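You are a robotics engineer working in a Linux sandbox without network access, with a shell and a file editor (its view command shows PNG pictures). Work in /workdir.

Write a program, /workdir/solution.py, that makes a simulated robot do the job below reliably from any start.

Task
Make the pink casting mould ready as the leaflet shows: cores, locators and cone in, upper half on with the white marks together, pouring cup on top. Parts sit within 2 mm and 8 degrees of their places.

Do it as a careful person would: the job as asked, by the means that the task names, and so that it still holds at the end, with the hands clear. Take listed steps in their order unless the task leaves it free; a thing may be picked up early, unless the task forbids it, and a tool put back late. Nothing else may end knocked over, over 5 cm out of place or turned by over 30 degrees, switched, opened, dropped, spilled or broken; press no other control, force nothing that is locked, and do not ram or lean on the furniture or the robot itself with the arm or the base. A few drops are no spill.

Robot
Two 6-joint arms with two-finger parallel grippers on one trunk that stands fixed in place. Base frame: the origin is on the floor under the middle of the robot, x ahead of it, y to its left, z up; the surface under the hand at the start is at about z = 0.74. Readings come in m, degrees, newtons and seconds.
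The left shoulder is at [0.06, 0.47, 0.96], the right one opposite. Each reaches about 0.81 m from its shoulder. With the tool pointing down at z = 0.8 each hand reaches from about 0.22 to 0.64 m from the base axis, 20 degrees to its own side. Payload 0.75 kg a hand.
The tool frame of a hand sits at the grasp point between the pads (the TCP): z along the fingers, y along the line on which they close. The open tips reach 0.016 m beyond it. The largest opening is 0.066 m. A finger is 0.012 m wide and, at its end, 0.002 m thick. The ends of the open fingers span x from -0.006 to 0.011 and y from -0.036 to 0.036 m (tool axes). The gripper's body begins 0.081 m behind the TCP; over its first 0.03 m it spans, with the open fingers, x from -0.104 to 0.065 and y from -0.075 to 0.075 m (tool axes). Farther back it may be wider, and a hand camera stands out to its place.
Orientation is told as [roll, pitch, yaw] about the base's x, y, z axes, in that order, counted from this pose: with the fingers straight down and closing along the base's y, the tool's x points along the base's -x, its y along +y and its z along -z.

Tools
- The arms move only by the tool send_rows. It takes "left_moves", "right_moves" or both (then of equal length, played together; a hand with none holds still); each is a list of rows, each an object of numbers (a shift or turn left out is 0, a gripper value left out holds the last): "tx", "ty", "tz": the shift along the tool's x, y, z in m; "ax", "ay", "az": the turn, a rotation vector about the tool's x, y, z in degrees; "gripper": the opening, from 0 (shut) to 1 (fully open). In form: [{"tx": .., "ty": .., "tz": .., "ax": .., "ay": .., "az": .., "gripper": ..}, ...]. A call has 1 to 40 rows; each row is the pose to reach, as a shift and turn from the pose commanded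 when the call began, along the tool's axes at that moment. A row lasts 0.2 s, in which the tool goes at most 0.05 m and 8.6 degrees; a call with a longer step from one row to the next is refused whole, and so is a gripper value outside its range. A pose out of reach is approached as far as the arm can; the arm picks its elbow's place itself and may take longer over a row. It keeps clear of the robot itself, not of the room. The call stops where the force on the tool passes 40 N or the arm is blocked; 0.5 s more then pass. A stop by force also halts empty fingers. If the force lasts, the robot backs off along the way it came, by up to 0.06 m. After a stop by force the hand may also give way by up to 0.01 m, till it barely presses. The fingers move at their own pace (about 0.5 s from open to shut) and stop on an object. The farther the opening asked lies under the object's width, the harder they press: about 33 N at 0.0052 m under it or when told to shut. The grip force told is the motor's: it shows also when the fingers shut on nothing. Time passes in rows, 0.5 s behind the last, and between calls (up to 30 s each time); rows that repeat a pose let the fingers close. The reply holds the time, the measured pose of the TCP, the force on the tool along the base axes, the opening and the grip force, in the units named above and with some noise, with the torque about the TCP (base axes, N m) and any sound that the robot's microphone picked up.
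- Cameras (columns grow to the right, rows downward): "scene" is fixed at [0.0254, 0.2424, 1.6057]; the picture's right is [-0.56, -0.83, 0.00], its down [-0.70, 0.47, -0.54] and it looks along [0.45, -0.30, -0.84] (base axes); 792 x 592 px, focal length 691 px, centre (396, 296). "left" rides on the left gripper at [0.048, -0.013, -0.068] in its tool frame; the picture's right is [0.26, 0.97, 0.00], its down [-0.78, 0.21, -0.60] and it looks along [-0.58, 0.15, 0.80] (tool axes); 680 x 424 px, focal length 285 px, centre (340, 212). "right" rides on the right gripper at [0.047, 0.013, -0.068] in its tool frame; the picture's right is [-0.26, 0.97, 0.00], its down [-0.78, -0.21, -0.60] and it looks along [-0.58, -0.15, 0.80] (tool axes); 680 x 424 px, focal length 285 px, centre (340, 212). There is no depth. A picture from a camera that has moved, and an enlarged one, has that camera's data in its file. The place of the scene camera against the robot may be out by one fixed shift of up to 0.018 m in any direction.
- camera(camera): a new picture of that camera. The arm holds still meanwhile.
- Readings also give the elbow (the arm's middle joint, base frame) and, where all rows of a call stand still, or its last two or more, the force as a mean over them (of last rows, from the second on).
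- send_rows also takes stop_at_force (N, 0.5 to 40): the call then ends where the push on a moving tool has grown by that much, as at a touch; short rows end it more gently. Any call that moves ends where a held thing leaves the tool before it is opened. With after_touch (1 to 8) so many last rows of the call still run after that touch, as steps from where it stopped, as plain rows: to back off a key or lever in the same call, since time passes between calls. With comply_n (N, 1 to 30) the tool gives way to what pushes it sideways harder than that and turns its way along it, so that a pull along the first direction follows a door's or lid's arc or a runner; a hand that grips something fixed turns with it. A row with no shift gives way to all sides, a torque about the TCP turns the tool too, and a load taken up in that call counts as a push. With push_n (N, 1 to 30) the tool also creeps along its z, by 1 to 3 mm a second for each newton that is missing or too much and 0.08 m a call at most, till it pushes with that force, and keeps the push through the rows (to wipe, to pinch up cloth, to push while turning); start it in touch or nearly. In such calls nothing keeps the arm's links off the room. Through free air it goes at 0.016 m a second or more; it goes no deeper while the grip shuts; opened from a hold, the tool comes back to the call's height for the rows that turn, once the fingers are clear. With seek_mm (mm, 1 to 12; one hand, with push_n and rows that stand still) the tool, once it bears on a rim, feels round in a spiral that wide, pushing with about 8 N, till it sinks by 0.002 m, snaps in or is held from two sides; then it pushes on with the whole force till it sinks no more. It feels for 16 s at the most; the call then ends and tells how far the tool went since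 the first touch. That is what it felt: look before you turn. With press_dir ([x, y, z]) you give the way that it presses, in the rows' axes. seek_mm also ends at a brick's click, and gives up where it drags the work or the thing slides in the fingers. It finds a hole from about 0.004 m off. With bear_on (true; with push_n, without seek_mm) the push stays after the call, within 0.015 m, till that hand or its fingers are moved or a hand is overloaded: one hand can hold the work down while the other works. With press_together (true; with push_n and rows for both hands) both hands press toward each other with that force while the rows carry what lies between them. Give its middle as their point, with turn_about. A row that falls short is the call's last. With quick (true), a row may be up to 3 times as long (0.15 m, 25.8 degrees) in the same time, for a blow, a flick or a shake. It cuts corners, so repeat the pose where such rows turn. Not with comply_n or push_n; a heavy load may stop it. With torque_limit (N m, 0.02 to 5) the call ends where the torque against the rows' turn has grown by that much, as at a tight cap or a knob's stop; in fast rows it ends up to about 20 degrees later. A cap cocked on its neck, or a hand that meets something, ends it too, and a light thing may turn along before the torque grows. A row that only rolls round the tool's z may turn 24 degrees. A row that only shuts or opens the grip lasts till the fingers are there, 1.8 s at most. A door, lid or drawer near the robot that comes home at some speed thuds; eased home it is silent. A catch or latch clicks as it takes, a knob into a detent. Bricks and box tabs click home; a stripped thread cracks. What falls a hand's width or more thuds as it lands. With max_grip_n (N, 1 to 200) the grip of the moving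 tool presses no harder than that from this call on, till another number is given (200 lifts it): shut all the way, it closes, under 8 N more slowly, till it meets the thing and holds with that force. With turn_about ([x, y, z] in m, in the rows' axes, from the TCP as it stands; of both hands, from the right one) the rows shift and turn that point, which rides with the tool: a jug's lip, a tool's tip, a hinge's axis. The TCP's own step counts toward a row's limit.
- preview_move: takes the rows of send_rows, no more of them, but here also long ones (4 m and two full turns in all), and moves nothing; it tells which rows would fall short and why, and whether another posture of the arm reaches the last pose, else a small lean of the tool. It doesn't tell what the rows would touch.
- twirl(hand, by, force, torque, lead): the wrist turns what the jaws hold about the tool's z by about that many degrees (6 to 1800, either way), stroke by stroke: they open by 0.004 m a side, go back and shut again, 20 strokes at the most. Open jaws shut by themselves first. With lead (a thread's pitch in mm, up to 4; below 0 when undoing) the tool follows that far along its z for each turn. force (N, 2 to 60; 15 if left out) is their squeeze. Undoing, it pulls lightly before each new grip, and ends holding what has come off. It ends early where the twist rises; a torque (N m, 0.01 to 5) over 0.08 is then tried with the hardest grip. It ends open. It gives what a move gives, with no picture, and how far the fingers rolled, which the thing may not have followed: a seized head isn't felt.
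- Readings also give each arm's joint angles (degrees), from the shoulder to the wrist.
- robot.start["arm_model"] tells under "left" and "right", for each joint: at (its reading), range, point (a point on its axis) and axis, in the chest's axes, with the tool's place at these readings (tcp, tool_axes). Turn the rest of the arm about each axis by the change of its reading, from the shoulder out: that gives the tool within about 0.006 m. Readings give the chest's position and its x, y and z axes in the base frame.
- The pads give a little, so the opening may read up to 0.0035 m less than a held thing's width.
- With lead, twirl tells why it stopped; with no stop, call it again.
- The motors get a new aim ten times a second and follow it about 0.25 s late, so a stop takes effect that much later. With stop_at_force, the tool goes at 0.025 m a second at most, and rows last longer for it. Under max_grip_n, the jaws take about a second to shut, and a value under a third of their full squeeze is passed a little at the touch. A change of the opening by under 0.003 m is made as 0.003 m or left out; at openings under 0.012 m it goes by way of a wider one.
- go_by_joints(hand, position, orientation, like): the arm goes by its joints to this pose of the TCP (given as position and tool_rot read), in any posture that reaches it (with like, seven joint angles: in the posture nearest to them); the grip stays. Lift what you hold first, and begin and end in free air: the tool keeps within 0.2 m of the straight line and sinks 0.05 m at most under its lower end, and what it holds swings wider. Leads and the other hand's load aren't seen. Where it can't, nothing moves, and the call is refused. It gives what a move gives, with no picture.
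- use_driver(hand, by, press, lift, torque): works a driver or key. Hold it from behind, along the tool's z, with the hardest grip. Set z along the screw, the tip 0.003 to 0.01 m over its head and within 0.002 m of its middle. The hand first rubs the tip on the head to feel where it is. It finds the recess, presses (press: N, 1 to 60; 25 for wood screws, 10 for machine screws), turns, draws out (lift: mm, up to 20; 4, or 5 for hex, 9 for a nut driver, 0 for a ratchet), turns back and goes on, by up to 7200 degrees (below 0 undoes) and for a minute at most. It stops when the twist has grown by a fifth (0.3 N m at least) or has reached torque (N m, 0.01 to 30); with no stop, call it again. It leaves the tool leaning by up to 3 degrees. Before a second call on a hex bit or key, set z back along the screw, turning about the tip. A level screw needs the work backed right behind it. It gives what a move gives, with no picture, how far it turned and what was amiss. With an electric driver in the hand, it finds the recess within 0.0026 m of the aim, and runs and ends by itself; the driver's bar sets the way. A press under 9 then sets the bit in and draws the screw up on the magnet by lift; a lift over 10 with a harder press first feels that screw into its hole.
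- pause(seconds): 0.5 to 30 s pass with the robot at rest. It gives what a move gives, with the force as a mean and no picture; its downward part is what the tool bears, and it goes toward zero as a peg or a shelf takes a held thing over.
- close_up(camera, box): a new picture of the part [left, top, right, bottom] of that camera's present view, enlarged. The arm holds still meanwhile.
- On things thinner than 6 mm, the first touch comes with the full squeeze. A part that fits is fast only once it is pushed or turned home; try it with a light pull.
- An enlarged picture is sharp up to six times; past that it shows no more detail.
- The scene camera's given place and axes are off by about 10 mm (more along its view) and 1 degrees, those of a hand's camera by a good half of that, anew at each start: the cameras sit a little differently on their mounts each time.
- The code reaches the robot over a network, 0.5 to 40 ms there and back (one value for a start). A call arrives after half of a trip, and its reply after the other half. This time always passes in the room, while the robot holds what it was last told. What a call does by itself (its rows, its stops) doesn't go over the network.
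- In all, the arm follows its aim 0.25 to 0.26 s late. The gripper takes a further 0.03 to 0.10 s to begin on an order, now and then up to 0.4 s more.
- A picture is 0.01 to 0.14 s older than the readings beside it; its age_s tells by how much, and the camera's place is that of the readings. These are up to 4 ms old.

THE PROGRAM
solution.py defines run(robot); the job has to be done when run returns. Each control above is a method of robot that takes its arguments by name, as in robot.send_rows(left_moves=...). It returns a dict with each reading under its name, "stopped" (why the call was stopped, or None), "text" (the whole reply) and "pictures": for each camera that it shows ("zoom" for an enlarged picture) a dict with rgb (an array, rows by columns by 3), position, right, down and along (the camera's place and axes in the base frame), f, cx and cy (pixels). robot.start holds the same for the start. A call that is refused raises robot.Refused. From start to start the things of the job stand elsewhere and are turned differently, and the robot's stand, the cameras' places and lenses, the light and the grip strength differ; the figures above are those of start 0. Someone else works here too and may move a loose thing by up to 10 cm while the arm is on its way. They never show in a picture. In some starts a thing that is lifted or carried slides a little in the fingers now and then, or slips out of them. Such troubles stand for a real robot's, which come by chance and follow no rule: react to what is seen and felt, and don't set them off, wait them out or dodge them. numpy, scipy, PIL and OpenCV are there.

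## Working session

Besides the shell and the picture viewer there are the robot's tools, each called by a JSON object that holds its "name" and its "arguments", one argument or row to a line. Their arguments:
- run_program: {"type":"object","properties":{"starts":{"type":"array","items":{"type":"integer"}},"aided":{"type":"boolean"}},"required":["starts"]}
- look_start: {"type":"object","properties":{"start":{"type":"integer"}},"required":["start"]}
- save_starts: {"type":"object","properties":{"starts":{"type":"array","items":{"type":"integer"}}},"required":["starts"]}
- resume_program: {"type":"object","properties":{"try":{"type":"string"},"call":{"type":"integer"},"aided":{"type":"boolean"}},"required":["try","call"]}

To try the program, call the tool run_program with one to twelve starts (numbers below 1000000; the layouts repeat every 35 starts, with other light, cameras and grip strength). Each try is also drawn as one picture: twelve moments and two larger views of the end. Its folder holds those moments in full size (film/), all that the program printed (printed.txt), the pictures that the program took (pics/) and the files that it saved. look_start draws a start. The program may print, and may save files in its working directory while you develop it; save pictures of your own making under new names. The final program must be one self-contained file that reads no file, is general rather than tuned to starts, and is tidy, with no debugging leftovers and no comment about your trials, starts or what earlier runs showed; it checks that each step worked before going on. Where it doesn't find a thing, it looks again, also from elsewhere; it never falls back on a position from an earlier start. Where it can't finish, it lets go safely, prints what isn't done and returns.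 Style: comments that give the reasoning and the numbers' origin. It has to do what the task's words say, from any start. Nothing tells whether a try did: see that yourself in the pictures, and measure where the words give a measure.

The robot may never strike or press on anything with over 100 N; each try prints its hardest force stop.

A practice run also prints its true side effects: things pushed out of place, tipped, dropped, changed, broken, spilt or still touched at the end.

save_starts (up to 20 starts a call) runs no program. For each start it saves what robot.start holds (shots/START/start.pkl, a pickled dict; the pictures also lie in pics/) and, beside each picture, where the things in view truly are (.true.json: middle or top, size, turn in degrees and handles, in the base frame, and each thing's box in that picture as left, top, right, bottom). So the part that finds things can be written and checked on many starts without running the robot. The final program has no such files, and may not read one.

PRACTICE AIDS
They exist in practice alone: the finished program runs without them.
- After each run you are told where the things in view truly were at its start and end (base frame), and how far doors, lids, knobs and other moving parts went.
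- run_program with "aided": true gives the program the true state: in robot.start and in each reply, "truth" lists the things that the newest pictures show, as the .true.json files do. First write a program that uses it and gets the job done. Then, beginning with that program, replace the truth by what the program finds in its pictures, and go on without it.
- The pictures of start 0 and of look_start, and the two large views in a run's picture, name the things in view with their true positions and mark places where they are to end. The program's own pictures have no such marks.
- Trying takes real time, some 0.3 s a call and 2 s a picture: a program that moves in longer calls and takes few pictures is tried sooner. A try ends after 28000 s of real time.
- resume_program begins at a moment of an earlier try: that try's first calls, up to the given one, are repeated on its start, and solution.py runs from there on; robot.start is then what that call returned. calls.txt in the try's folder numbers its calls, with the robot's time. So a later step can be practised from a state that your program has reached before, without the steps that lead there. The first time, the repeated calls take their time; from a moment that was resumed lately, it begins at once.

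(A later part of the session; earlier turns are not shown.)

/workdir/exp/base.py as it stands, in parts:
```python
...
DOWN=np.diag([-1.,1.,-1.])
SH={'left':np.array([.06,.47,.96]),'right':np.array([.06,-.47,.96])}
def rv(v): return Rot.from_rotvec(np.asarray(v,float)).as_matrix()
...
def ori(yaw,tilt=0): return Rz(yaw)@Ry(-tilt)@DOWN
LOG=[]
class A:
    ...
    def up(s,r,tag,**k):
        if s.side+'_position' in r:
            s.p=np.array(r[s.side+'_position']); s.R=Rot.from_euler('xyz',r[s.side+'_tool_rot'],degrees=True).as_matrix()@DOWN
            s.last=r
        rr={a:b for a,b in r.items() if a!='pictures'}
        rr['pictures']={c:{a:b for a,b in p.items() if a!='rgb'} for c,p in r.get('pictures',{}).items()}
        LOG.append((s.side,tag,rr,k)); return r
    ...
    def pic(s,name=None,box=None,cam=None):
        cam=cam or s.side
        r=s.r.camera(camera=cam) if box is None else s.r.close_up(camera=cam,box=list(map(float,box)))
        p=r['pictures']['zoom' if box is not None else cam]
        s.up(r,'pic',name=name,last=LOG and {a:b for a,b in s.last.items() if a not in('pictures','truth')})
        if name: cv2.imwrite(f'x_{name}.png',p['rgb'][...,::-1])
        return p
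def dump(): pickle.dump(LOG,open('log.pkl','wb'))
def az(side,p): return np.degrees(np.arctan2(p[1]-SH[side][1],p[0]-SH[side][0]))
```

View /workdir/v/m.png

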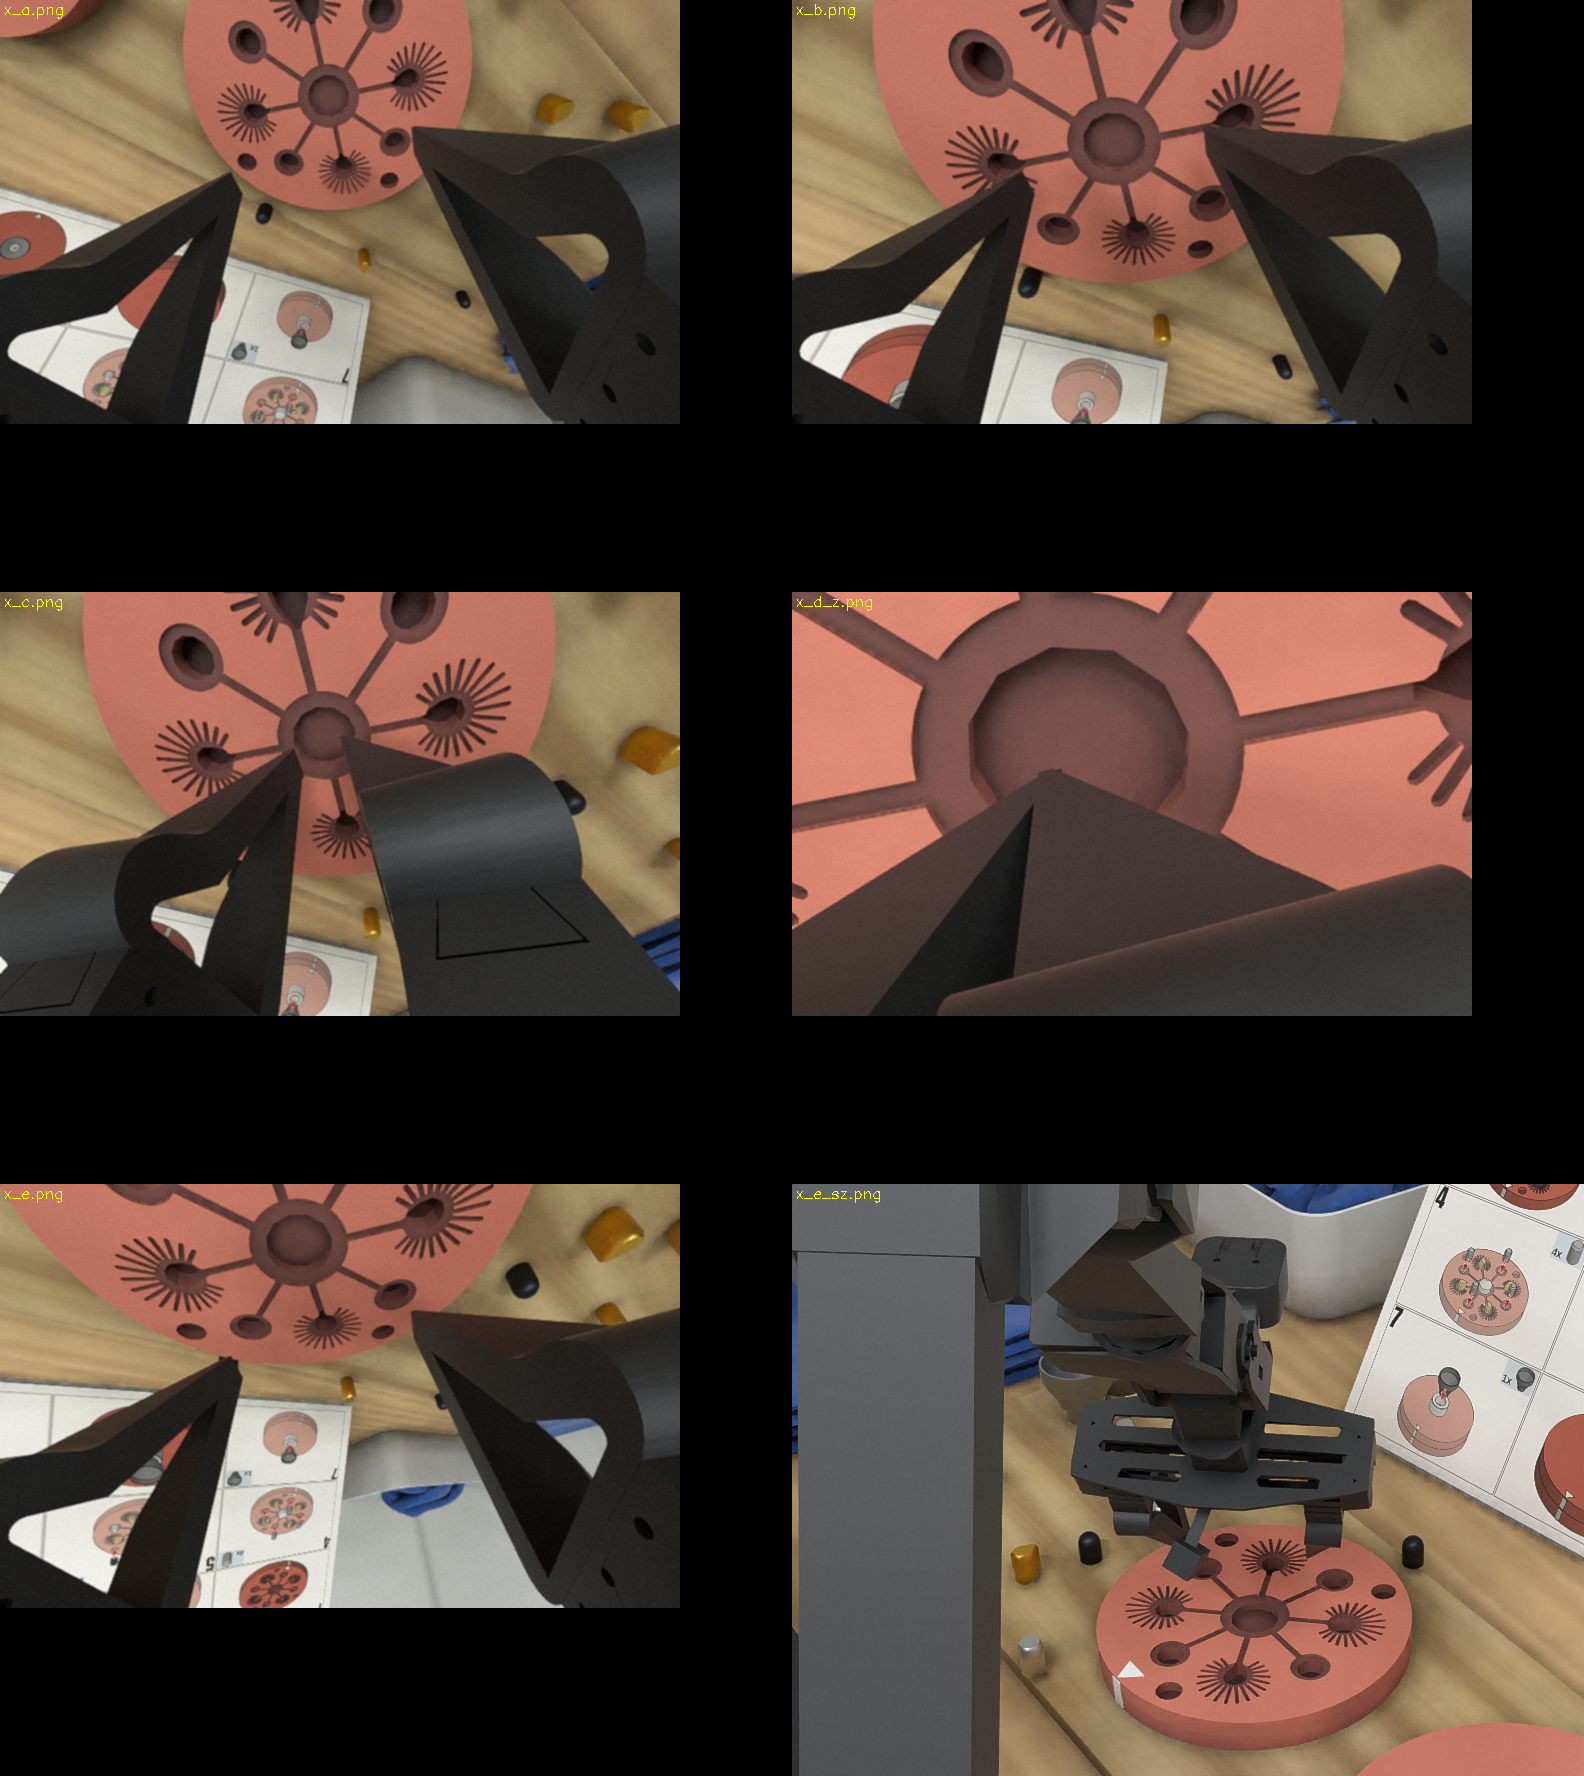

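```bash
cd /workdir; cat > exp/kin.py <<'E'
L1=np.hypot(.3,.06); A1=np.arctan2(.06,.3); L2=.3; L3=.2
def fk(side,q):
    """q: 6 joints in rad: azimuth, shoulder, elbow, forearm roll, wrist pitch, wrist roll (own convention)"""
    R=rv([0,0,q[0]])@rv([0,q[1],0]); p=SH[side]+R@[.06,0,.3]
    R=R@rv([0,q[2],0]); p=p+R@[L2,0,0]
    R=R@rv([q[3],0,0])@rv([0,q[4],0])@rv([q[5],0,0]); p=p+R@[L3,0,0]
    return p,R@TOOL
TOOL=np.array([[0,0,1],[0,1,0],[-1,0,0.]])
def ik(side,p,R):
    G=R@TOOL.T; w=p-L3*G[:,0]-SH[side]; q0=np.arctan2(w[1],w[0]); r=np.hypot(w[0],w[1]); d=np.linalg.norm(w)
    c=(L1**2+d*d-L2**2)/(2*L1*d)
    if abs(c)>1: return None
    el=np.arctan2(w[2],r)+np.arccos(c)
    q1=np.pi/2-A1-el
    e=np.array([r-L1*np.cos(el),w[2]-L1*np.sin(el)])
    q2=-np.arctan2(e[1],e[0])-q1
    W=(rv([0,0,q0])@rv([0,q1+q2,0])).T@G
    q4=np.arccos(np.clip(W[0,0],-1,1)); q3=np.arctan2(W[1,0],-W[2,0]); q5=np.arctan2(W[0,1],W[0,2])
    return np.array([q0,q1,q2,q3,q4,q5])
E
cat exp/base.py exp/kin.py > lib.py
python3 - <<'E'
from lib import *
np.set_printoptions(precision=2,suppress=True,linewidth=200)
L=pickle.load(open('runs/004_start8/log.pkl','rb'))
for side,tag,r,k in L[:8]+L[-12:]:
    if 'right_position' not in r: continue
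    for s in ('right','left'):
        p=np.array(r[s+'_position']);R=Rot.from_euler('xyz',r[s+'_tool_rot'],degrees=True).as_matrix()@DOWN
        q=np.degrees(ik(s,p,R)); print(s,q,r[s+'_joint angles'], p)
for s in range(0,35,3):
    d=pickle.load(open(f'shots/{s}/start.pkl','rb')); print(s,d['left_position'],d['left_tool_rot'],d['right_position'],d['right_tool_rot'],d['arm_model']['right']['point'][1],d['chest position'],[d['pictures'][c]['f'] for c in ('scene','left','right')],d['pictures']['scene']['position'])
    for s in ('right','left'):
        p=np.array(d[s+'_position']);R=Rot.from_euler('xyz',d[s+'_tool_rot'],degrees=True).as_matrix()@DOWN
        c=d['pictures'][s]; print('    ',R.T@(c['position']-p)*1000,R.T@c['along'],R.T@c['right'],c['rgb'].shape)
E
```

```text
right [ 61.    20.39 -28.06  -0.08  98.43  60.99] [61.0, 20.5, 0.0, 61.9, -0.1, 98.4, 61.0] [ 0.28 -0.07  1.06]
left [-38.56  -1.24   2.18   0.06  89.62 -38.56] [38.5, -1.1, 0.0, 92.1, -0.1, 89.7, 38.5] [0.34 0.25 1.06]
right [ 48.76  38.32 -26.47  -0.1   78.14   0.58] [48.8, 38.5, 0.0, 63.3, -0.1, 78.3, 0.5] [ 0.41 -0.07  0.9 ]
left [-38.59  -1.21   2.13   0.14  89.7  -38.59] [38.5, -1.1, 0.0, 92.1, -0.1, 89.7, 38.5] [0.34 0.25 1.06]
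right [ 48.5   39.27 -27.09   0.41  77.72  -0.49] [48.5, 39.4, 0.0, 62.9, 0.4, 77.7, -0.5] [ 0.41 -0.07  0.89]
left [-38.59  -1.21   2.13   0.14  89.7  -38.59] [38.5, -1.1, 0.0, 92.1, -0.1, 89.7, 38.5] [0.34 0.25 1.06]
right [ 48.46  39.44 -27.63   0.1   77.99  -0.46] [48.5, 39.6, 0.0, 62.2, 0.1, 78.1, -0.5] [ 0.41 -0.07  0.89]
left [-38.59  -1.21   2.13   0.14  89.7  -38.59] [38.5, -1.1, 0.0, 92.1, -0.1, 89.7, 38.5] [0.34 0.25 1.06]
right [ 48.52  39.45 -26.96  -0.31  77.62   0.09] [48.5, 39.6, 0.0, 62.8, -0.3, 77.7, 0.1] [ 0.41 -0.07  0.89]
left [-38.59  -1.21   2.13   0.14  89.7  -38.59] [38.5, -1.1, 0.0, 92.1, -0.1, 89.7, 38.5] [0.34 0.25 1.06]
right [ 48.7   39.55 -27.15  -0.3   78.1    0.27] [48.7, 39.6, 0.0, 62.8, -0.3, 78.1, 0.2] [ 0.41 -0.07  0.89]
left [-38.59  -1.21   2.13   0.14  89.7  -38.59] [38.5, -1.1, 0.0, 92.1, -0.1, 89.7, 38.5] [0.34 0.25 1.06]
right [ 48.33  44.81 -20.97   0.33  66.16  -0.4 ] [48.4, 44.9, 0.0, 68.9, 0.3, 66.2, -0.4] [ 0.41 -0.07  0.81]
left [-38.55  -1.19   2.11   0.14  89.71 -38.55] [38.5, -1.1, 0.0, 92.1, -0.1, 89.7, 38.5] [0.34 0.25 1.06]
right [ 48.32  44.78 -20.88   0.33  66.1   -0.41] [48.4, 44.9, 0.0, 68.9, 0.3, 66.2, -0.4] [ 0.41 -0.07  0.81]
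left [-38.55  -1.19   2.11   0.14  89.71 -38.55] [38.5, -1.1, 0.0, 92.1, -0.1, 89.7, 38.5] [0.34 0.25 1.06]
right [48.62 30.61 10.05 -0.8  21.65  1.11] [48.6, 30.8, 0.0, 99.9, -0.9, 21.7, 1.2] [ 0.41 -0.08  0.82]
left [-38.57  -1.18   2.1    0.14  89.71 -38.57] [38.5, -1.1, 0.0, 92.1, -0.1, 89.7, 38.5] [0.34 0.25 1.06]
right [48.61 28.51 10.75  0.13 20.64 -0.54] [48.7, 28.6, 0.0, 100.6, -0.1, 20.7, -0.4] [ 0.41 -0.07  0.83]
left [-38.55  -1.19   2.11   0.14  89.71 -38.55] [38.5, -1.1, 0.0, 92.1, -0.1, 89.7, 38.5] [0.34 0.25 1.06]
right [48.63 28.48 10.88  0.25 20.45 -0.21] [48.7, 28.6, 0.0, 100.7, 0.2, 20.5, -0.2] [ 0.41 -0.07  0.83]
left [-38.55  -1.19   2.11   0.14  89.71 -38.55] [38.5, -1.1, 0.0, 92.1, -0.1, 89.7, 38.5] [0.34 0.25 1.06]
0 [0.3613, 0.2094, 1.0342] [0.3, 0.6, -0.1] [0.3375, -0.1059, 1.0098] [-0.5, 0.4, 0.1] [0.06, -0.47, 0.0] [-0.0, -0.0001, 0.9603] [690.7, 284.8, 284.8] [0.03 0.24 1.61]
     [ 47.15  11.69 -67.28] [-0.58 -0.15  0.8 ] [-0.26  0.97  0.  ] (424, 680, 3)
     [ 46.8  -13.12 -68.68] [-0.58  0.15  0.8 ] [ 0.26  0.97 -0.  ] (424, 680, 3)
3 [0.3019, 0.2897, 1.0976] [0.3, 0.4, -0.1] [0.3534, -0.0012, 0.9652] [-0.8, 0.5, 0.1] [0.06, -0.47, 0.0] [-0.0002, 0.0001, 0.9602] [743.7, 284.8, 284.8] [ 0.12 -0.1   1.68]
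     [ 46.96  13.55 -67.09] [-0.58 -0.15  0.8 ] [-0.26  0.97  0.  ] (424, 680, 3)
     [ 47.36 -11.52 -68.63] [-0.58  0.15  0.8 ] [ 0.26  0.97 -0.  ] (424, 680, 3)
6 [0.3184, 0.3417, 1.0056] [0.4, 0.5, -0.1] [0.3534, 0.0031, 0.9655] [-0.7, 0.4, 0.1] [0.06, -0.47, 0.0] [0.0, -0.0002, 0.96] [813.3, 284.8, 284.8] [ 0.12 -0.06  1.77]
     [ 46.75  12.16 -67.43] [-0.58 -0.15  0.8 ] [-0.26  0.97 -0.  ] (424, 680, 3)
     [ 46.68 -12.8  -68.69] [-0.58  0.15  0.8 ] [ 0.26  0.97 -0.  ] (424, 680, 3)
9 [0.3784, 0.1786, 0.9682] [0.5, 0.3, 0.0] [0.3266, -0.1364, 1.029] [-0.6, 0.5, 0.0] [0.06, -0.47, 0.0] [0.0, 0.0001, 0.96] [780.0, 284.8, 284.8] [ 0.19 -0.66  1.44]
     [ 47.69  12.1  -67.32] [-0.58 -0.15  0.8 ] [-0.25  0.97  0.  ] (424, 680, 3)
     [ 47.36 -12.9  -68.57] [-0.58  0.15  0.8 ] [0.26 0.97 0.  ] (424, 680, 3)
12 [0.4046, 0.2792, 1.0544] [0.2, 0.6, -0.1] [0.3503, -0.0513, 1.0198] [-0.6, 0.5, 0.1] [0.06, -0.47, 0.0] [-0.0, 0.0001, 0.9601] [749.5, 284.8, 284.8] [ 0.19 -0.07  1.73]
     [ 48.07  12.28 -67.32] [-0.58 -0.15  0.8 ] [-0.26  0.97  0.  ] (424, 680, 3)
     [ 47.9  -13.14 -68.75] [-0.58  0.15  0.8 ] [0.26 0.97 0.  ] (424, 680, 3)
15 [0.4329, 0.3072, 1.0174] [0.4, 0.6, -0.1] [0.3478, -0.0651, 1.0176] [-0.6, 0.4, 0.0] [0.06, -0.47, 0.0] [0.0001, -0.0, 0.96] [673.8, 284.8, 284.8] [0.1  0.09 1.7 ]
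     [ 44.85  11.83 -64.12] [-0.58 -0.15  0.8 ] [-0.26  0.97  0.  ] (424, 680, 3)
     [ 47.2  -12.   -68.79] [-0.58  0.15  0.8 ] [0.26 0.97 0.  ] (424, 680, 3)
18 [0.3493, 0.2309, 1.0698] [0.4, 0.4, -0.1] [0.344, -0.0824, 0.9681] [-0.5, 0.4, 0.2] [0.06, -0.47, 0.0] [-0.0, -0.0002, 0.9599] [736.5, 284.8, 284.8] [ 0.18 -0.09  1.77]
     [ 47.82  13.18 -67.49] [-0.58 -0.15  0.8 ] [-0.26  0.97  0.  ] (424, 680, 3)
     [ 48.16 -12.11 -68.45] [-0.58  0.15  0.8 ] [ 0.26  0.97 -0.  ] (424, 680, 3)
21 [0.3892, 0.2387, 0.9902] [0.4, 0.4, -0.1] [0.3494, -0.0529, 0.9923] [-0.5, 0.7, 0.2] [0.06, -0.47, 0.0] [0.0001, -0.0001, 0.9599] [680.1, 284.8, 284.8] [0.05 0.36 1.56]
     [ 47.08  13.27 -67.55] [-0.58 -0.15  0.8 ] [-0.26  0.97  0.  ] (424, 680, 3)
     [ 47.16 -11.9  -68.86] [-0.58  0.15  0.8 ] [ 0.26  0.97 -0.  ] (424, 680, 3)
24 [0.3514, 0.2278, 1.0735] [0.4, 0.4, 0.0] [0.3446, -0.0807, 1.0219] [-0.6, 0.5, 0.1] [0.06, -0.47, 0.0] [-0.0001, -0.0001, 0.9598] [777.9, 284.8, 284.8] [ 0.24 -0.7   1.45]
     [ 46.97  12.88 -67.43] [-0.58 -0.16  0.8 ] [-0.26  0.97  0.  ] (424, 680, 3)
     [ 47.08 -12.52 -68.56] [-0.58  0.15  0.8 ] [0.25 0.97 0.  ] (424, 680, 3)
27 [0.4243, 0.3782, 1.0557] [0.3, 0.6, -0.1] [0.3515, -0.0383, 0.9661] [-0.7, 0.5, 0.0] [0.06, -0.47, 0.0] [0.0, -0.0, 0.9599] [636.5, 284.8, 284.8] [0.09 0.41 1.62]
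     [ 46.59  12.98 -67.26] [-0.58 -0.15  0.8 ] [-0.26  0.97 -0.  ] (424, 680, 3)
     [ 47.1  -11.72 -68.87] [-0.58  0.15  0.8 ] [0.26 0.97 0.  ] (424, 680, 3)
30 [0.4401, 0.3647, 1.0616] [0.2, 0.6, -0.1] [0.3515, -0.0441, 1.0166] [-0.7, 0.5, 0.0] [0.06, -0.47, 0.0] [0.0, 0.0001, 0.9601] [761.5, 284.8, 284.8] [ 0.21 -0.65  1.43]
     [ 48.29  12.98 -67.44] [-0.58 -0.15  0.8 ] [-0.26  0.97  0.  ] (424, 680, 3)
     [ 48.2  -12.14 -69.04] [-0.58  0.15  0.8 ] [0.26 0.97 0.  ] (424, 680, 3)
33 [0.355, 0.3162, 1.0297] [0.2, 0.5, 0.0] [0.3513, -0.041, 0.9662] [-0.7, 0.4, 0.0] [0.06, -0.47, 0.0] [0.0, -0.0001, 0.9599] [714.5, 284.8, 284.8] [ 0.43 -0.74  1.31]
     [ 47.57  13.18 -67.44] [-0.58 -0.15  0.8 ] [-0.26  0.97 -0.  ] (424, 680, 3)
     [ 47.8  -12.06 -68.63] [-0.58  0.15  0.8 ] [0.25 0.97 0.  ] (424, 680, 3)
```

```bash
cd /workdir; cat > exp/cmd.py <<'E'
class C(A):
    """arm with tracked command"""
    def joints_to(s,p,R):
        r=s.r.go_by_joints(hand=s.side,position=list(map(float,p)),orientation=list(map(float,Rot.from_matrix(R@DOWN).as_euler('xyz',degrees=True))))
        s.cp,s.cR=np.array(p,float),R
        return s.up(r,'gbj',cp=s.cp,cR=s.cR)
    def cmd(s,p,R,step=.04,grip=None,hold=0,**kw):
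        t=s.cR.T@(p-s.cp); w=np.degrees(Rot.from_matrix(s.cR.T@R).as_rotvec())
        n=int(max(1,np.ceil(np.linalg.norm(t)/step),np.ceil(np.linalg.norm(w)/8)))
        rows=[]
        for i in list(range(1,n+1))+[n]*hold:
            f=i/n; row=dict(zip(['tx','ty','tz','ax','ay','az'],map(float,np.r_[t*f,w*f])))
            if grip is not None: row['gripper']=grip
            rows.append(row)
        s.cp,s.cR=np.array(p,float),R
        return s.up(s.r.send_rows(**{s.side+'_moves':rows},**kw),'move',cp=s.cp,cR=s.cR)
    def q(s): return ik(s.side,s.p,s.R)
E
cat > exp/e2.py <<'E'
def run(robot):
    np.set_printoptions(precision=2,suppress=True,linewidth=200)
    a=C(robot,'right')
    print(robot.preview_move(right_moves=[{'tx':0.0}])['text'])
    print(robot.preview_move(right_moves=[{'tx':-0.5}])['text'])
    M=np.array([.41,-.073,.872])
    y=az('right',M)
    t=time.time()
    r=a.joints_to(M,ori(y,20)); print(r['text'],time.time()-t)
    q0=ik('right',M,ori(y,20))
    for j in range(6):
        print('joint',j)
        st=[.1,.1,.15,.3,.3,.3][j]
        for k in list(range(1,10))+list(range(8,-10,-1))+list(range(-8,1)):
            q=q0.copy(); q[j]+=np.radians(k*st)
            r=a.cmd(*fk('right',q))
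            print(round(k*st,2),np.degrees(a.q()-q0),r['right_wrist_force'],r['right_ft_torque'])
    print(time.time()-t)
    dump()
E
cat exp/base.py exp/kin.py exp/cmd.py exp/e2.py > solution.py
```

```text
(no output)
```

{"name": "run_program", "arguments": {
  "starts": [8]
}}

```text
start 8: the program ran to its end; ended at 156 s after 219 calls; force stops 0; side effects: none; picture: runs/005_start8/film.png
truly, at the start (base frame, m): lower mould half middle [0.41, -0.073, 0.762], turned -90.0 degrees; drop core middle [0.332, 0.062, 0.763], turned -80.0 degrees; drop core middle [0.526, 0.041, 0.763], turned -56.0 degrees; drop core middle [0.352, 0.165, 0.763], turned 18.0 degrees; drop core middle [0.307, 0.11, 0.763], turned -46.0 degrees; round core middle [0.295, -0.019, 0.763], turned 66.0 degrees; round core middle [0.451, 0.152, 0.763], turned 162.0 degrees; round core middle [0.35, 0.234, 0.763], turned 5.0 degrees; round core middle [0.423, 0.055, 0.763], turned -55.0 degrees; domed locator middle [0.516, 0.176, 0.762], turned -152.0 degrees; domed locator middle [0.372, 0.056, 0.762], turned 56.0 degrees; domed locator middle [0.529, -0.067, 0.762], turned 27.0 degrees; spreader cone middle [0.43, 0.1, 0.764], turned 158.0 degrees; upper mould half middle [0.41, -0.298, 0.773], turned -55.0 degrees; pouring cup middle [0.448, 0.208, 0.775], turned -65.0 degrees; mould board middle [0.41, -0.073, 0.753], turned -90.0 degrees
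truly, at the end (base frame, m): lower mould half middle [0.41, -0.073, 0.762], turned -90.0 degrees; drop core middle [0.332, 0.062, 0.763], turned -80.0 degrees; drop core middle [0.526, 0.041, 0.763], turned -56.0 degrees; drop core middle [0.352, 0.165, 0.763], turned 18.0 degrees; drop core middle [0.307, 0.11, 0.763], turned -46.0 degrees; round core middle [0.295, -0.019, 0.763], turned 66.0 degrees; round core middle [0.451, 0.152, 0.763], turned 162.0 degrees; round core middle [0.35, 0.234, 0.763], turned 5.0 degrees; round core middle [0.423, 0.055, 0.763], turned -55.0 degrees; domed locator middle [0.516, 0.176, 0.762], turned -152.0 degrees; domed locator middle [0.372, 0.056, 0.762], turned 56.0 degrees; domed locator middle [0.529, -0.067, 0.762], turned 27.0 degrees; spreader cone middle [0.43, 0.1, 0.764], turned 158.0 degrees; upper mould half middle [0.41, -0.298, 0.773], turned -55.0 degrees; pouring cup middle [0.448, 0.208, 0.775], turned -65.0 degrees; mould board middle [0.41, -0.073, 0.753], turned -90.0 degrees
02, 0.0]
1.8 [-0.05  1.12  0.25  0.21  0.01  1.5 ] [0.7, 0.5, 0.4] [0.03, 0.01, 0.0]
2.1 [-0.05  1.11  0.27  0.16  0.    1.64] [0.1, 0.4, 0.5] [-0.01, 0.0, -0.01]
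2.4 [-0.05  1.11  0.28  0.17 -0.    1.91] [-0.1, 0.6, -0.4] [0.0, -0.01, 0.02]
2.7 [-0.05  1.11  0.28  0.17 -0.01  2.19] [0.7, 1.0, 0.2] [0.0, 0.03, -0.04]
2.4 [-0.06  1.1   0.31  0.18 -0.03  2.18] [0.3, 0.2, -0.2] [0.01, 0.04, 0.01]
2.1 [-0.02  1.1   0.34 -0.23 -0.04  2.42] [0.4, 0.6, 1.5] [0.01, 0.05, 0.0]
1.8 [-0.01  1.09  0.35 -0.   -0.05  1.79] [0.9, 0.9, 0.0] [-0.04, -0.04, 0.01]
1.5 [-0.02  1.09  0.37  0.   -0.07  1.78] [0.4, 0.9, 0.2] [-0.02, 0.02, 0.02]
1.2 [-0.03  1.1   0.34  0.24 -0.04  1.12] [0.7, 0.7, 0.7] [-0.04, -0.01, -0.01]
0.9 [-0.04  1.09  0.34  0.09 -0.04  0.94] [2.5, 2.2, 0.4] [-0.06, 0.08, -0.02]
0.6 [-0.06  1.08  0.42  0.15 -0.1   0.79] [0.7, 2.1, 0.1] [-0.05, 0.08, -0.01]
0.3 [ 0.    1.1   0.4  -0.23 -0.1   0.93] [0.3, 1.2, 0.5] [-0.01, 0.05, -0.04]
0.0 [-0.    1.09  0.43 -0.18 -0.12  0.79] [1.5, 0.1, 1.1] [-0.06, 0.05, -0.04]
-0.3 [ 0.    1.09  0.43 -0.2  -0.12 -0.04] [0.5, 0.2, 0.2] [-0.01, 0.08, 0.0]
-0.6 [ 0.01  1.09  0.45 -0.21 -0.15 -0.03] [0.7, 0.6, 1.1] [-0.04, 0.06, 0.01]
-0.9 [ 0.01  1.06  0.5   0.13 -0.17 -0.65] [0.9, -0.3, -0.3] [-0.04, 0.02, 0.01]
-1.2 [ 0.03  1.06  0.51 -0.13 -0.17 -0.82] [0.4, 0.5, 0.8] [0.04, 0.0, -0.04]
-1.5 [ 0.03  1.06  0.51 -0.13 -0.17 -0.82] [0.0, -0.1, 0.8] [0.01, -0.02, -0.01]
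-1.8 [ 0.01  1.05  0.52 -0.19 -0.19 -1.27] [-0.8, 0.3, -0.4] [-0.01, -0.05, 0.02]
-2.1 [ 0.    1.04  0.54  0.34 -0.19 -2.43] [1.0, -0.9, 0.0] [-0.03, -0.01, 0.01]
-2.4 [ 0.03  1.08  0.45 -0.22 -0.05 -2.09] [0.1, -0.6, -0.4] [0.03, -0.01, -0.05]
-2.7 [-0.    1.06  0.5   0.18 -0.08 -2.88] [-0.3, -1.3, -1.1] [0.07, -0.09, 0.07]
-2.4 [ 0.01  1.06  0.49  0.13 -0.06 -2.46] [-2.0, -1.6, -0.3] [0.07, -0.08, -0.02]
-2.1 [ 0.01  1.05  0.49  0.13 -0.05 -2.46] [-1.5, -0.8, -0.6] [0.07, -0.03, 0.0]
-1.8 [ 0.02  1.09  0.37  0.08  0.13 -2.03] [-1.2, -1.2, -0.3] [0.1, -0.07, -0.01]
-1.5 [ 0.01  1.04  0.45  0.1   0.   -1.77] [-1.6, -1.8, -0.5] [0.03, 0.0, 0.0]
-1.2 [-0.01  1.07  0.4   0.17  0.02 -1.36] [-0.8, -1.7, -0.2] [0.07, 0.03, -0.01]
-0.9 [-0.01  1.06  0.4   0.17  0.04 -1.36] [-1.3, -0.3, -0.6] [0.07, -0.01, 0.01]
-0.6 [ 0.    1.07  0.35  0.12  0.07 -0.94] [-1.3, -1.0, -0.1] [0.01, 0.02, 0.01]
-0.3 [ 0.02  1.06  0.37  0.03  0.07 -0.38] [-2.1, -1.1, -0.5] [0.1, -0.03, 0.01]
0.0 [-0.    1.08  0.34  0.    0.08 -0.01] [0.8, 0.3, -0.1] [0.03, -0.03, -0.02]
174.49682807922363
```

```bash
cd /workdir; f=runs/005_start8/printed.txt; head -4 $f | cut -c1-600; awk '/^joint 0/,/^joint 3/' $f | cut -c1-66
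```

```text
every row is in reach
right hand would fall short: row 1 (row 1: the arm is stretched; short by 0.381 m and 0.0 degrees; no clear posture reaches the last pose from here)
clock: 1.8
left_position: [0.335, 0.2512, 1.0564]
joint 0
0.1 [ 0.15  0.41 -0.21 -0.07  0.4   0.19] [-0.5, -0.1, 1.8] [-0.05
0.2 [ 0.21  0.41 -0.15 -0.25  0.34  0.38] [0.6, 1.4, 2.5] [-0.04, 
0.3 [ 0.27  0.4  -0.07 -0.13  0.27  0.07] [0.8, -0.2, 1.5] [-0.07,
0.4 [ 0.28  0.44 -0.12 -0.09  0.38 -0.05] [0.5, 0.2, 2.0] [-0.03, 
0.5 [ 0.31  0.43  0.07 -0.1   0.2  -0.01] [0.9, 0.3, 1.2] [-0.04, 
0.6 [ 0.36  0.47  0.01 -0.08  0.32 -0.07] [-0.1, -0.1, 1.0] [-0.06
0.7 [ 0.45  0.43  0.05 -0.12  0.32  0.04] [0.1, 0.3, 1.4] [-0.04, 
0.8 [ 0.54  0.45  0.09 -0.02  0.26  0.06] [0.5, 0.6, 0.8] [0.02, 0
0.9 [ 0.6   0.44  0.31 -0.05 -0.15 -0.15] [0.7, 1.6, 0.0] [-0.09, 
0.8 [ 0.62  0.47  0.3  -0.06  0.13 -0.12] [-1.2, -1.4, 1.0] [0.08,
0.7 [ 0.63  0.47  0.32 -0.07  0.11 -0.11] [-1.4, -1.6, 0.2] [0.09,
0.6 [ 0.63  0.5   0.27 -0.07  0.24 -0.11] [-0.9, -1.3, 0.5] [0.02,
0.5 [ 0.62  0.49  0.29 -0.06  0.21  0.16] [-0.1, -0.6, -0.5] [-0.0
0.4 [ 0.6   0.5   0.31 -0.1   0.2   0.26] [-1.0, -0.5, 0.8] [-0.03
0.3 [ 0.45  0.53  0.28 -0.07  0.19  0.19] [-1.2, -0.7, 1.2] [-0.08
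0.2 [ 0.4   0.52  0.28  0.    0.19 -0.  ] [-2.3, -1.2, 0.2] [-0.03
0.1 [ 0.25  0.54  0.28 -0.07  0.18 -0.09] [-2.3, -1.7, 0.4] [0.05,
0.0 [ 0.2   0.56  0.24  0.    0.2  -0.  ] [-2.4, -2.2, 1.8] [0.03,
-0.1 [ 0.11  0.55  0.23 -0.05  0.21  0.14] [-0.3, -0.1, 1.7] [-0.0
-0.2 [-0.06  0.57  0.28  0.03  0.14 -0.08] [-0.8, 0.0, 0.6] [-0.05
-0.3 [-0.22  0.61  0.23 -0.04  0.17 -0.17] [-0.4, -0.2, 0.5] [-0.0
-0.4 [-0.24  0.6   0.26  0.02  0.14 -0.05] [-0.6, 0.1, 0.2] [-0.05
-0.5 [-0.24  0.61  0.26  0.02  0.13 -0.05] [-0.4, -0.4, 1.7] [-0.0
-0.6 [-0.41  0.62  0.27  0.05  0.11 -0.14] [-1.1, -1.0, 1.0] [-0.0
-0.7 [-0.56  0.64  0.21  0.08  0.25 -0.21] [-0.3, -0.1, 0.9] [-0.1
-0.8 [-0.59  0.63  0.24  0.09  0.22 -0.24] [-0.7, 0.2, 0.5] [-0.03
-0.9 [-0.73  0.67  0.21  0.01  0.23 -0.04] [-1.3, -1.1, 0.5] [0.01
-0.8 [-0.74  0.68  0.19  0.02  0.24 -0.05] [-2.4, -1.8, 1.4] [0.01
-0.7 [-0.74  0.68  0.19  0.02  0.24 -0.05] [-2.1, -1.8, 0.8] [-0.0
-0.6 [-0.74  0.7   0.15  0.02  0.25 -0.05] [-1.5, -1.4, 0.1] [0.0,
-0.5 [-0.64  0.69  0.21 -0.03  0.2   0.07] [-1.1, -1.8, 1.4] [0.06
-0.4 [-0.64  0.69  0.2   0.06  0.2  -0.18] [-1.0, -2.5, 0.6] [0.0,
-0.3 [-0.45  0.71  0.18  0.07  0.21 -0.2 ] [0.6, -0.5, -0.4] [0.0,
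-0.2 [-0.39  0.67  0.23  0.04  0.21 -0.12] [0.7, 0.6, -0.4] [-0.03
-0.1 [-0.32  0.72  0.21  0.16  0.18 -0.13] [0.1, 0.2, 0.5] [-0.01,
0.0 [-0.23  0.73  0.26  0.11  0.12 -0.02] [0.1, 0.2, 1.4] [-0.01, 
joint 1
0.1 [-0.23  0.73  0.26  0.11  0.1  -0.02] [0.6, 0.2, 1.5] [-0.03, 
0.2 [-0.21  0.69  0.39  0.1  -0.08  0.01] [1.3, 1.3, 1.7] [-0.07, 
0.3 [-0.2   0.67  0.48  0.1  -0.26  0.02] [0.8, 1.3, 0.5] [-0.03, 
0.4 [-0.19  0.72  0.42  0.1  -0.04  0.03] [0.3, -1.3, 0.3] [0.07, 
0.5 [-0.2   0.8   0.38  0.15 -0.08 -0.11] [-1.7, -0.9, 0.8] [0.09,
0.6 [-0.19  0.82  0.42  0.14 -0.14 -0.1 ] [-0.6, -0.3, 0.4] [-0.07
0.7 [-0.17  0.83  0.45  0.13 -0.17 -0.06] [1.1, -0.3, 2.6] [-0.03,
0.8 [-0.18  0.87  0.54  0.14 -0.31 -0.08] [0.7, -0.1, 2.0] [-0.08,
0.9 [-0.16  1.03  0.48  0.13 -0.21 -0.06] [0.2, 0.0, 1.9] [-0.08, 
0.8 [-0.16  1.02  0.53  0.13 -0.26 -0.06] [-0.1, -1.0, 1.0] [0.01,
0.7 [-0.16  1.06  0.48  0.13 -0.14 -0.06] [0.2, -0.6, -0.1] [0.06,
0.6 [-0.15  1.05  0.61  0.12 -0.26 -0.04] [-0.7, -1.0, 1.0] [0.04,
0.5 [-0.15  1.06  0.59  0.12  0.05 -0.04] [-1.0, -1.5, 0.4] [0.1, 
0.4 [-0.15  1.09  0.51  0.12  0.3  -0.04] [-3.3, -2.8, 0.3] [0.01,
0.3 [-0.12  1.06  0.46  0.11  0.38 -0.01] [-2.5, -3.4, -0.8] [0.09
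0.2 [-0.09  1.2   0.13  0.1   0.68  0.03] [-3.0, -4.0, -0.7] [0.07
0.1 [-0.12  1.11  0.26  0.21 -0.08  0.02] [1.6, 1.6, -0.1] [-0.09,
0.0 [-0.13  1.11  0.29  0.21 -0.1   0.01] [0.6, -0.7, 0.2] [0.06, 
-0.1 [-0.13  1.11  0.29  0.21 -0.1   0.01] [-1.6, -1.3, -0.1] [0.0
-0.2 [-0.11  1.15  0.19  0.21  0.15  0.02] [-0.3, 0.0, -0.3] [0.06
-0.3 [-0.1   1.09  0.27 -0.05  0.34  0.13] [0.2, -0.1, -0.5] [-0.0
-0.4 [-0.05  1.07  0.3  -0.22  0.22  0.31] [1.0, 0.0, 0.6] [-0.06,
-0.5 [ 0.03  1.1   0.28 -0.25  0.22  0.41] [-0.3, -1.7, -0.7] [0.0
-0.6 [ 0.02  1.08  0.29 -0.25  0.23  0.4 ] [-0.9, -1.7, -0.6] [0.0
-0.7 [ 0.03  1.11  0.16 -0.15  0.03  0.42] [1.9, 2.0, -0.2] [-0.06
-0.8 [ 0.03  1.11  0.16 -0.15  0.03  0.42] [0.6, 1.1, -0.6] [-0.03
-0.9 [ 0.03  1.1   0.16 -0.15  0.04  0.42] [1.4, 1.7, -1.5] [0.02,
-0.8 [ 0.03  1.09  0.15 -0.15  0.06  0.42] [1.2, 1.7, 0.0] [-0.04,
-0.7 [ 0.04  1.08  0.17 -0.16  0.05  0.44] [1.6, 1.8, -0.4] [-0.05
-0.6 [ 0.03  1.04  0.25 -0.16 -0.09  0.43] [1.8, 1.8, -0.3] [-0.06
-0.5 [ 0.03  1.03  0.26 -0.06 -0.19  0.17] [1.6, 1.6, -0.4] [-0.02
-0.4 [ 0.05  1.03  0.25  0.07  0.12 -0.19] [-1.3, -0.1, -0.8] [0.0
-0.3 [ 0.05  1.05  0.2   0.07  0.15 -0.19] [-0.2, 0.2, -0.7] [0.0,
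-0.2 [ 0.04  0.99  0.3   0.12  0.01 -0.34] [2.0, 1.9, -1.6] [-0.09
-0.1 [ 0.03  1.01  0.3   0.13 -0.11 -0.36] [1.0, 1.9, 0.5] [-0.06,
0.0 [ 0.05  1.03  0.31  0.07 -0.24 -0.2 ] [0.7, 1.8, 0.3] [-0.09, 
joint 2
0.15 [0.03 1.01 0.33 0.09 0.06 0.06] [-0.5, 0.1, 0.9] [0.01, 0.04,
0.3 [ 0.03  0.98  0.47  0.09 -0.06  0.06] [1.8, 2.4, 1.3] [-0.04, 
0.45 [ 0.02  0.96  0.55  0.09 -0.11  0.05] [0.9, 1.8, 1.2] [-0.02,
0.6 [ 0.02  0.98  0.78  0.09 -0.16  0.05] [2.0, 1.5, 1.4] [-0.08, 
0.75 [ 0.03  0.99  0.82  0.09 -0.11  0.05] [1.3, 0.6, 0.6] [-0.03,
0.9 [ 0.03  1.02  0.99  0.09 -0.11  0.05] [1.4, 1.4, 1.4] [-0.06, 
1.05 [ 0.02  1.02  1.22  0.09 -0.04  0.05] [1.7, 1.9, 0.1] [0.0, -
1.2 [ 0.03  1.03  1.57  0.09 -0.1   0.05] [1.5, 2.6, 1.3] [-0.1, 0
1.35 [0.01 1.03 1.59 0.1  0.08 0.04] [1.7, 0.5, -0.1] [0.0, -0.08,
1.2 [0.02 1.03 1.61 0.1  0.26 0.04] [-0.9, -0.8, -1.1] [0.08, -0.0
1.05 [ 0.02  1.02  1.63 -0.3  -0.05  0.25] [-0.9, 0.2, 0.0] [-0.02
0.9 [ 0.    1.03  1.64 -0.15  0.13  0.11] [-1.6, -2.6, -0.1] [0.07
0.75 [-0.01  0.99  1.53  0.    0.18 -0.01] [-2.8, -3.2, -0.1] [-0.
0.6 [ 0.04  1.04  1.12 -0.02  0.35  0.05] [-2.1, -2.8, -0.3] [-0.0
0.45 [ 0.03  1.01  1.08 -0.01  0.21  0.04] [-2.0, -2.8, 0.0] [0.06
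0.3 [ 0.01  1.04  0.98  0.19  0.28 -0.22] [-1.6, -1.6, 0.3] [-0.12
0.15 [-0.01  1.04  0.83  0.2   0.23 -0.25] [-2.8, -2.1, -0.5] [-0.
0.0 [-0.01  1.01  0.65  0.2   0.24 -0.25] [-2.3, -2.1, -0.4] [0.09
-0.15 [-0.02  1.03  0.5   0.35  0.16 -0.36] [-2.6, -2.0, -0.2] [-0
-0.3 [-0.02  1.01  0.45  0.35  0.13 -0.37] [-1.7, -2.4, -1.1] [0.0
-0.45 [-0.03  1.02  0.32 -0.04  0.06 -0.18] [-1.2, -2.1, 0.0] [0.0
-0.6 [ 0.01  1.05  0.04 -0.06  0.2  -0.14] [-2.5, -2.0, -0.8] [-0.
-0.75 [ 0.03  1.03  0.07 -0.11  0.1   0.02] [-2.1, -2.0, -1.0] [-0
-0.9 [-0.02  1.03 -0.17  0.06  0.14 -0.16] [-2.6, -3.0, 0.0] [0.04
-1.05 [ 0.02  1.05 -0.33  0.04  0.18 -0.1 ] [-1.5, -2.3, -0.5] [0.
-1.2 [ 0.03  1.07 -0.53  0.03  0.26 -0.08] [-2.9, -2.1, -0.9] [0.0
-1.35 [-0.02  1.01 -0.7   0.2   0.29 -0.26] [-2.1, -1.8, -0.9] [-0
-1.2 [ 0.    1.03 -0.75  0.19  0.12 -0.23] [-0.5, 0.0, 0.3] [-0.09
-1.05 [ 0.    1.04 -0.78  0.2   0.04 -0.24] [-1.0, 1.0, 0.7] [-0.0
-0.9 [-0.02  1.03 -0.73  0.25  0.2  -0.39] [-1.2, -1.7, -1.1] [0.0
-0.75 [-0.02  1.07 -0.81  0.25  0.34 -0.4 ] [1.0, 1.3, 1.1] [-0.11
-0.6 [-0.03  1.07 -0.66  0.26  0.19 -0.41] [1.4, 2.6, 0.9] [-0.03,
-0.45 [-0.06  1.05 -0.08  0.27 -0.27 -0.45] [1.5, 2.2, 0.6] [-0.11
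-0.3 [-0.07  1.06 -0.06  0.32 -0.1  -0.59] [1.0, 0.8, 0.0] [0.04, 
-0.15 [-0.05  1.09 -0.06  0.27 -0.03 -0.43] [1.5, 2.3, 0.4] [-0.05
0.0 [-0.07  1.01  0.23  0.23 -0.14 -0.04] [1.6, 1.2, 0.4] [0.0, 0.
joint 3
```

```bash
cd /workdir; cat > exp/e3.py <<'E'
def proj(c,P):
    d=np.asarray(P)-c['position']; z=d@c['along']
    return np.stack([c['cx']+c['f']*(d@c['right'])/z,c['cy']+c['f']*(d@c['down'])/z],-1)
def run(robot):
    np.set_printoptions(precision=2,suppress=True,linewidth=200)
    a=C(robot,'right'); b=C(robot,'left')
    T=robot.start['truth']
    a.joints_to([.3,-.62,1.1],ori(-30,20)); b.joints_to([.3,.62,1.1],ori(30,20))
    c=a.pic('scene',cam='scene')
    T=LOG[-1][2]['truth']
    for i,t in enumerate(T):
        if t['name'] in('mould board','folded work t-shirt'): continue
        u,v=proj(c,t['centre']); w=max(66,t['size'][0]*c['f']/np.linalg.norm(c['position']-t['centre'])*.75)
        try: a.pic(f"{t['name'].split()[0]}{i}",cam='scene',box=[max(0,u-w),max(0,v-w*.75),min(792,u+w),min(592,v+w*.75)])
        except robot.Refused as e: print(e)
    M=np.array([t for t in T if t['name']=='lower mould half'][0]['centre'])
    y=az('right',M)
    for k,(dy,tl,h) in enumerate([(0,0,.13),(40,10,.13),(-40,10,.13),(0,25,.12)]):
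        a.joints_to(M+[0,0,h],ori(y+dy,tl))
        c=a.pic(f'h{k}')
        u,v=proj(c,M)
        a.pic(f'hz{k}',box=[u-170,0,u+170,212])
    for i in range(12):
        r=a.cmd(a.cp,a.cR,hold=i%2*3); print(np.degrees(a.q()),a.p*1000)
    dump()
E
cat exp/base.py exp/kin.py exp/cmd.py exp/e3.py > solution.py
```

```text
(no output)
```

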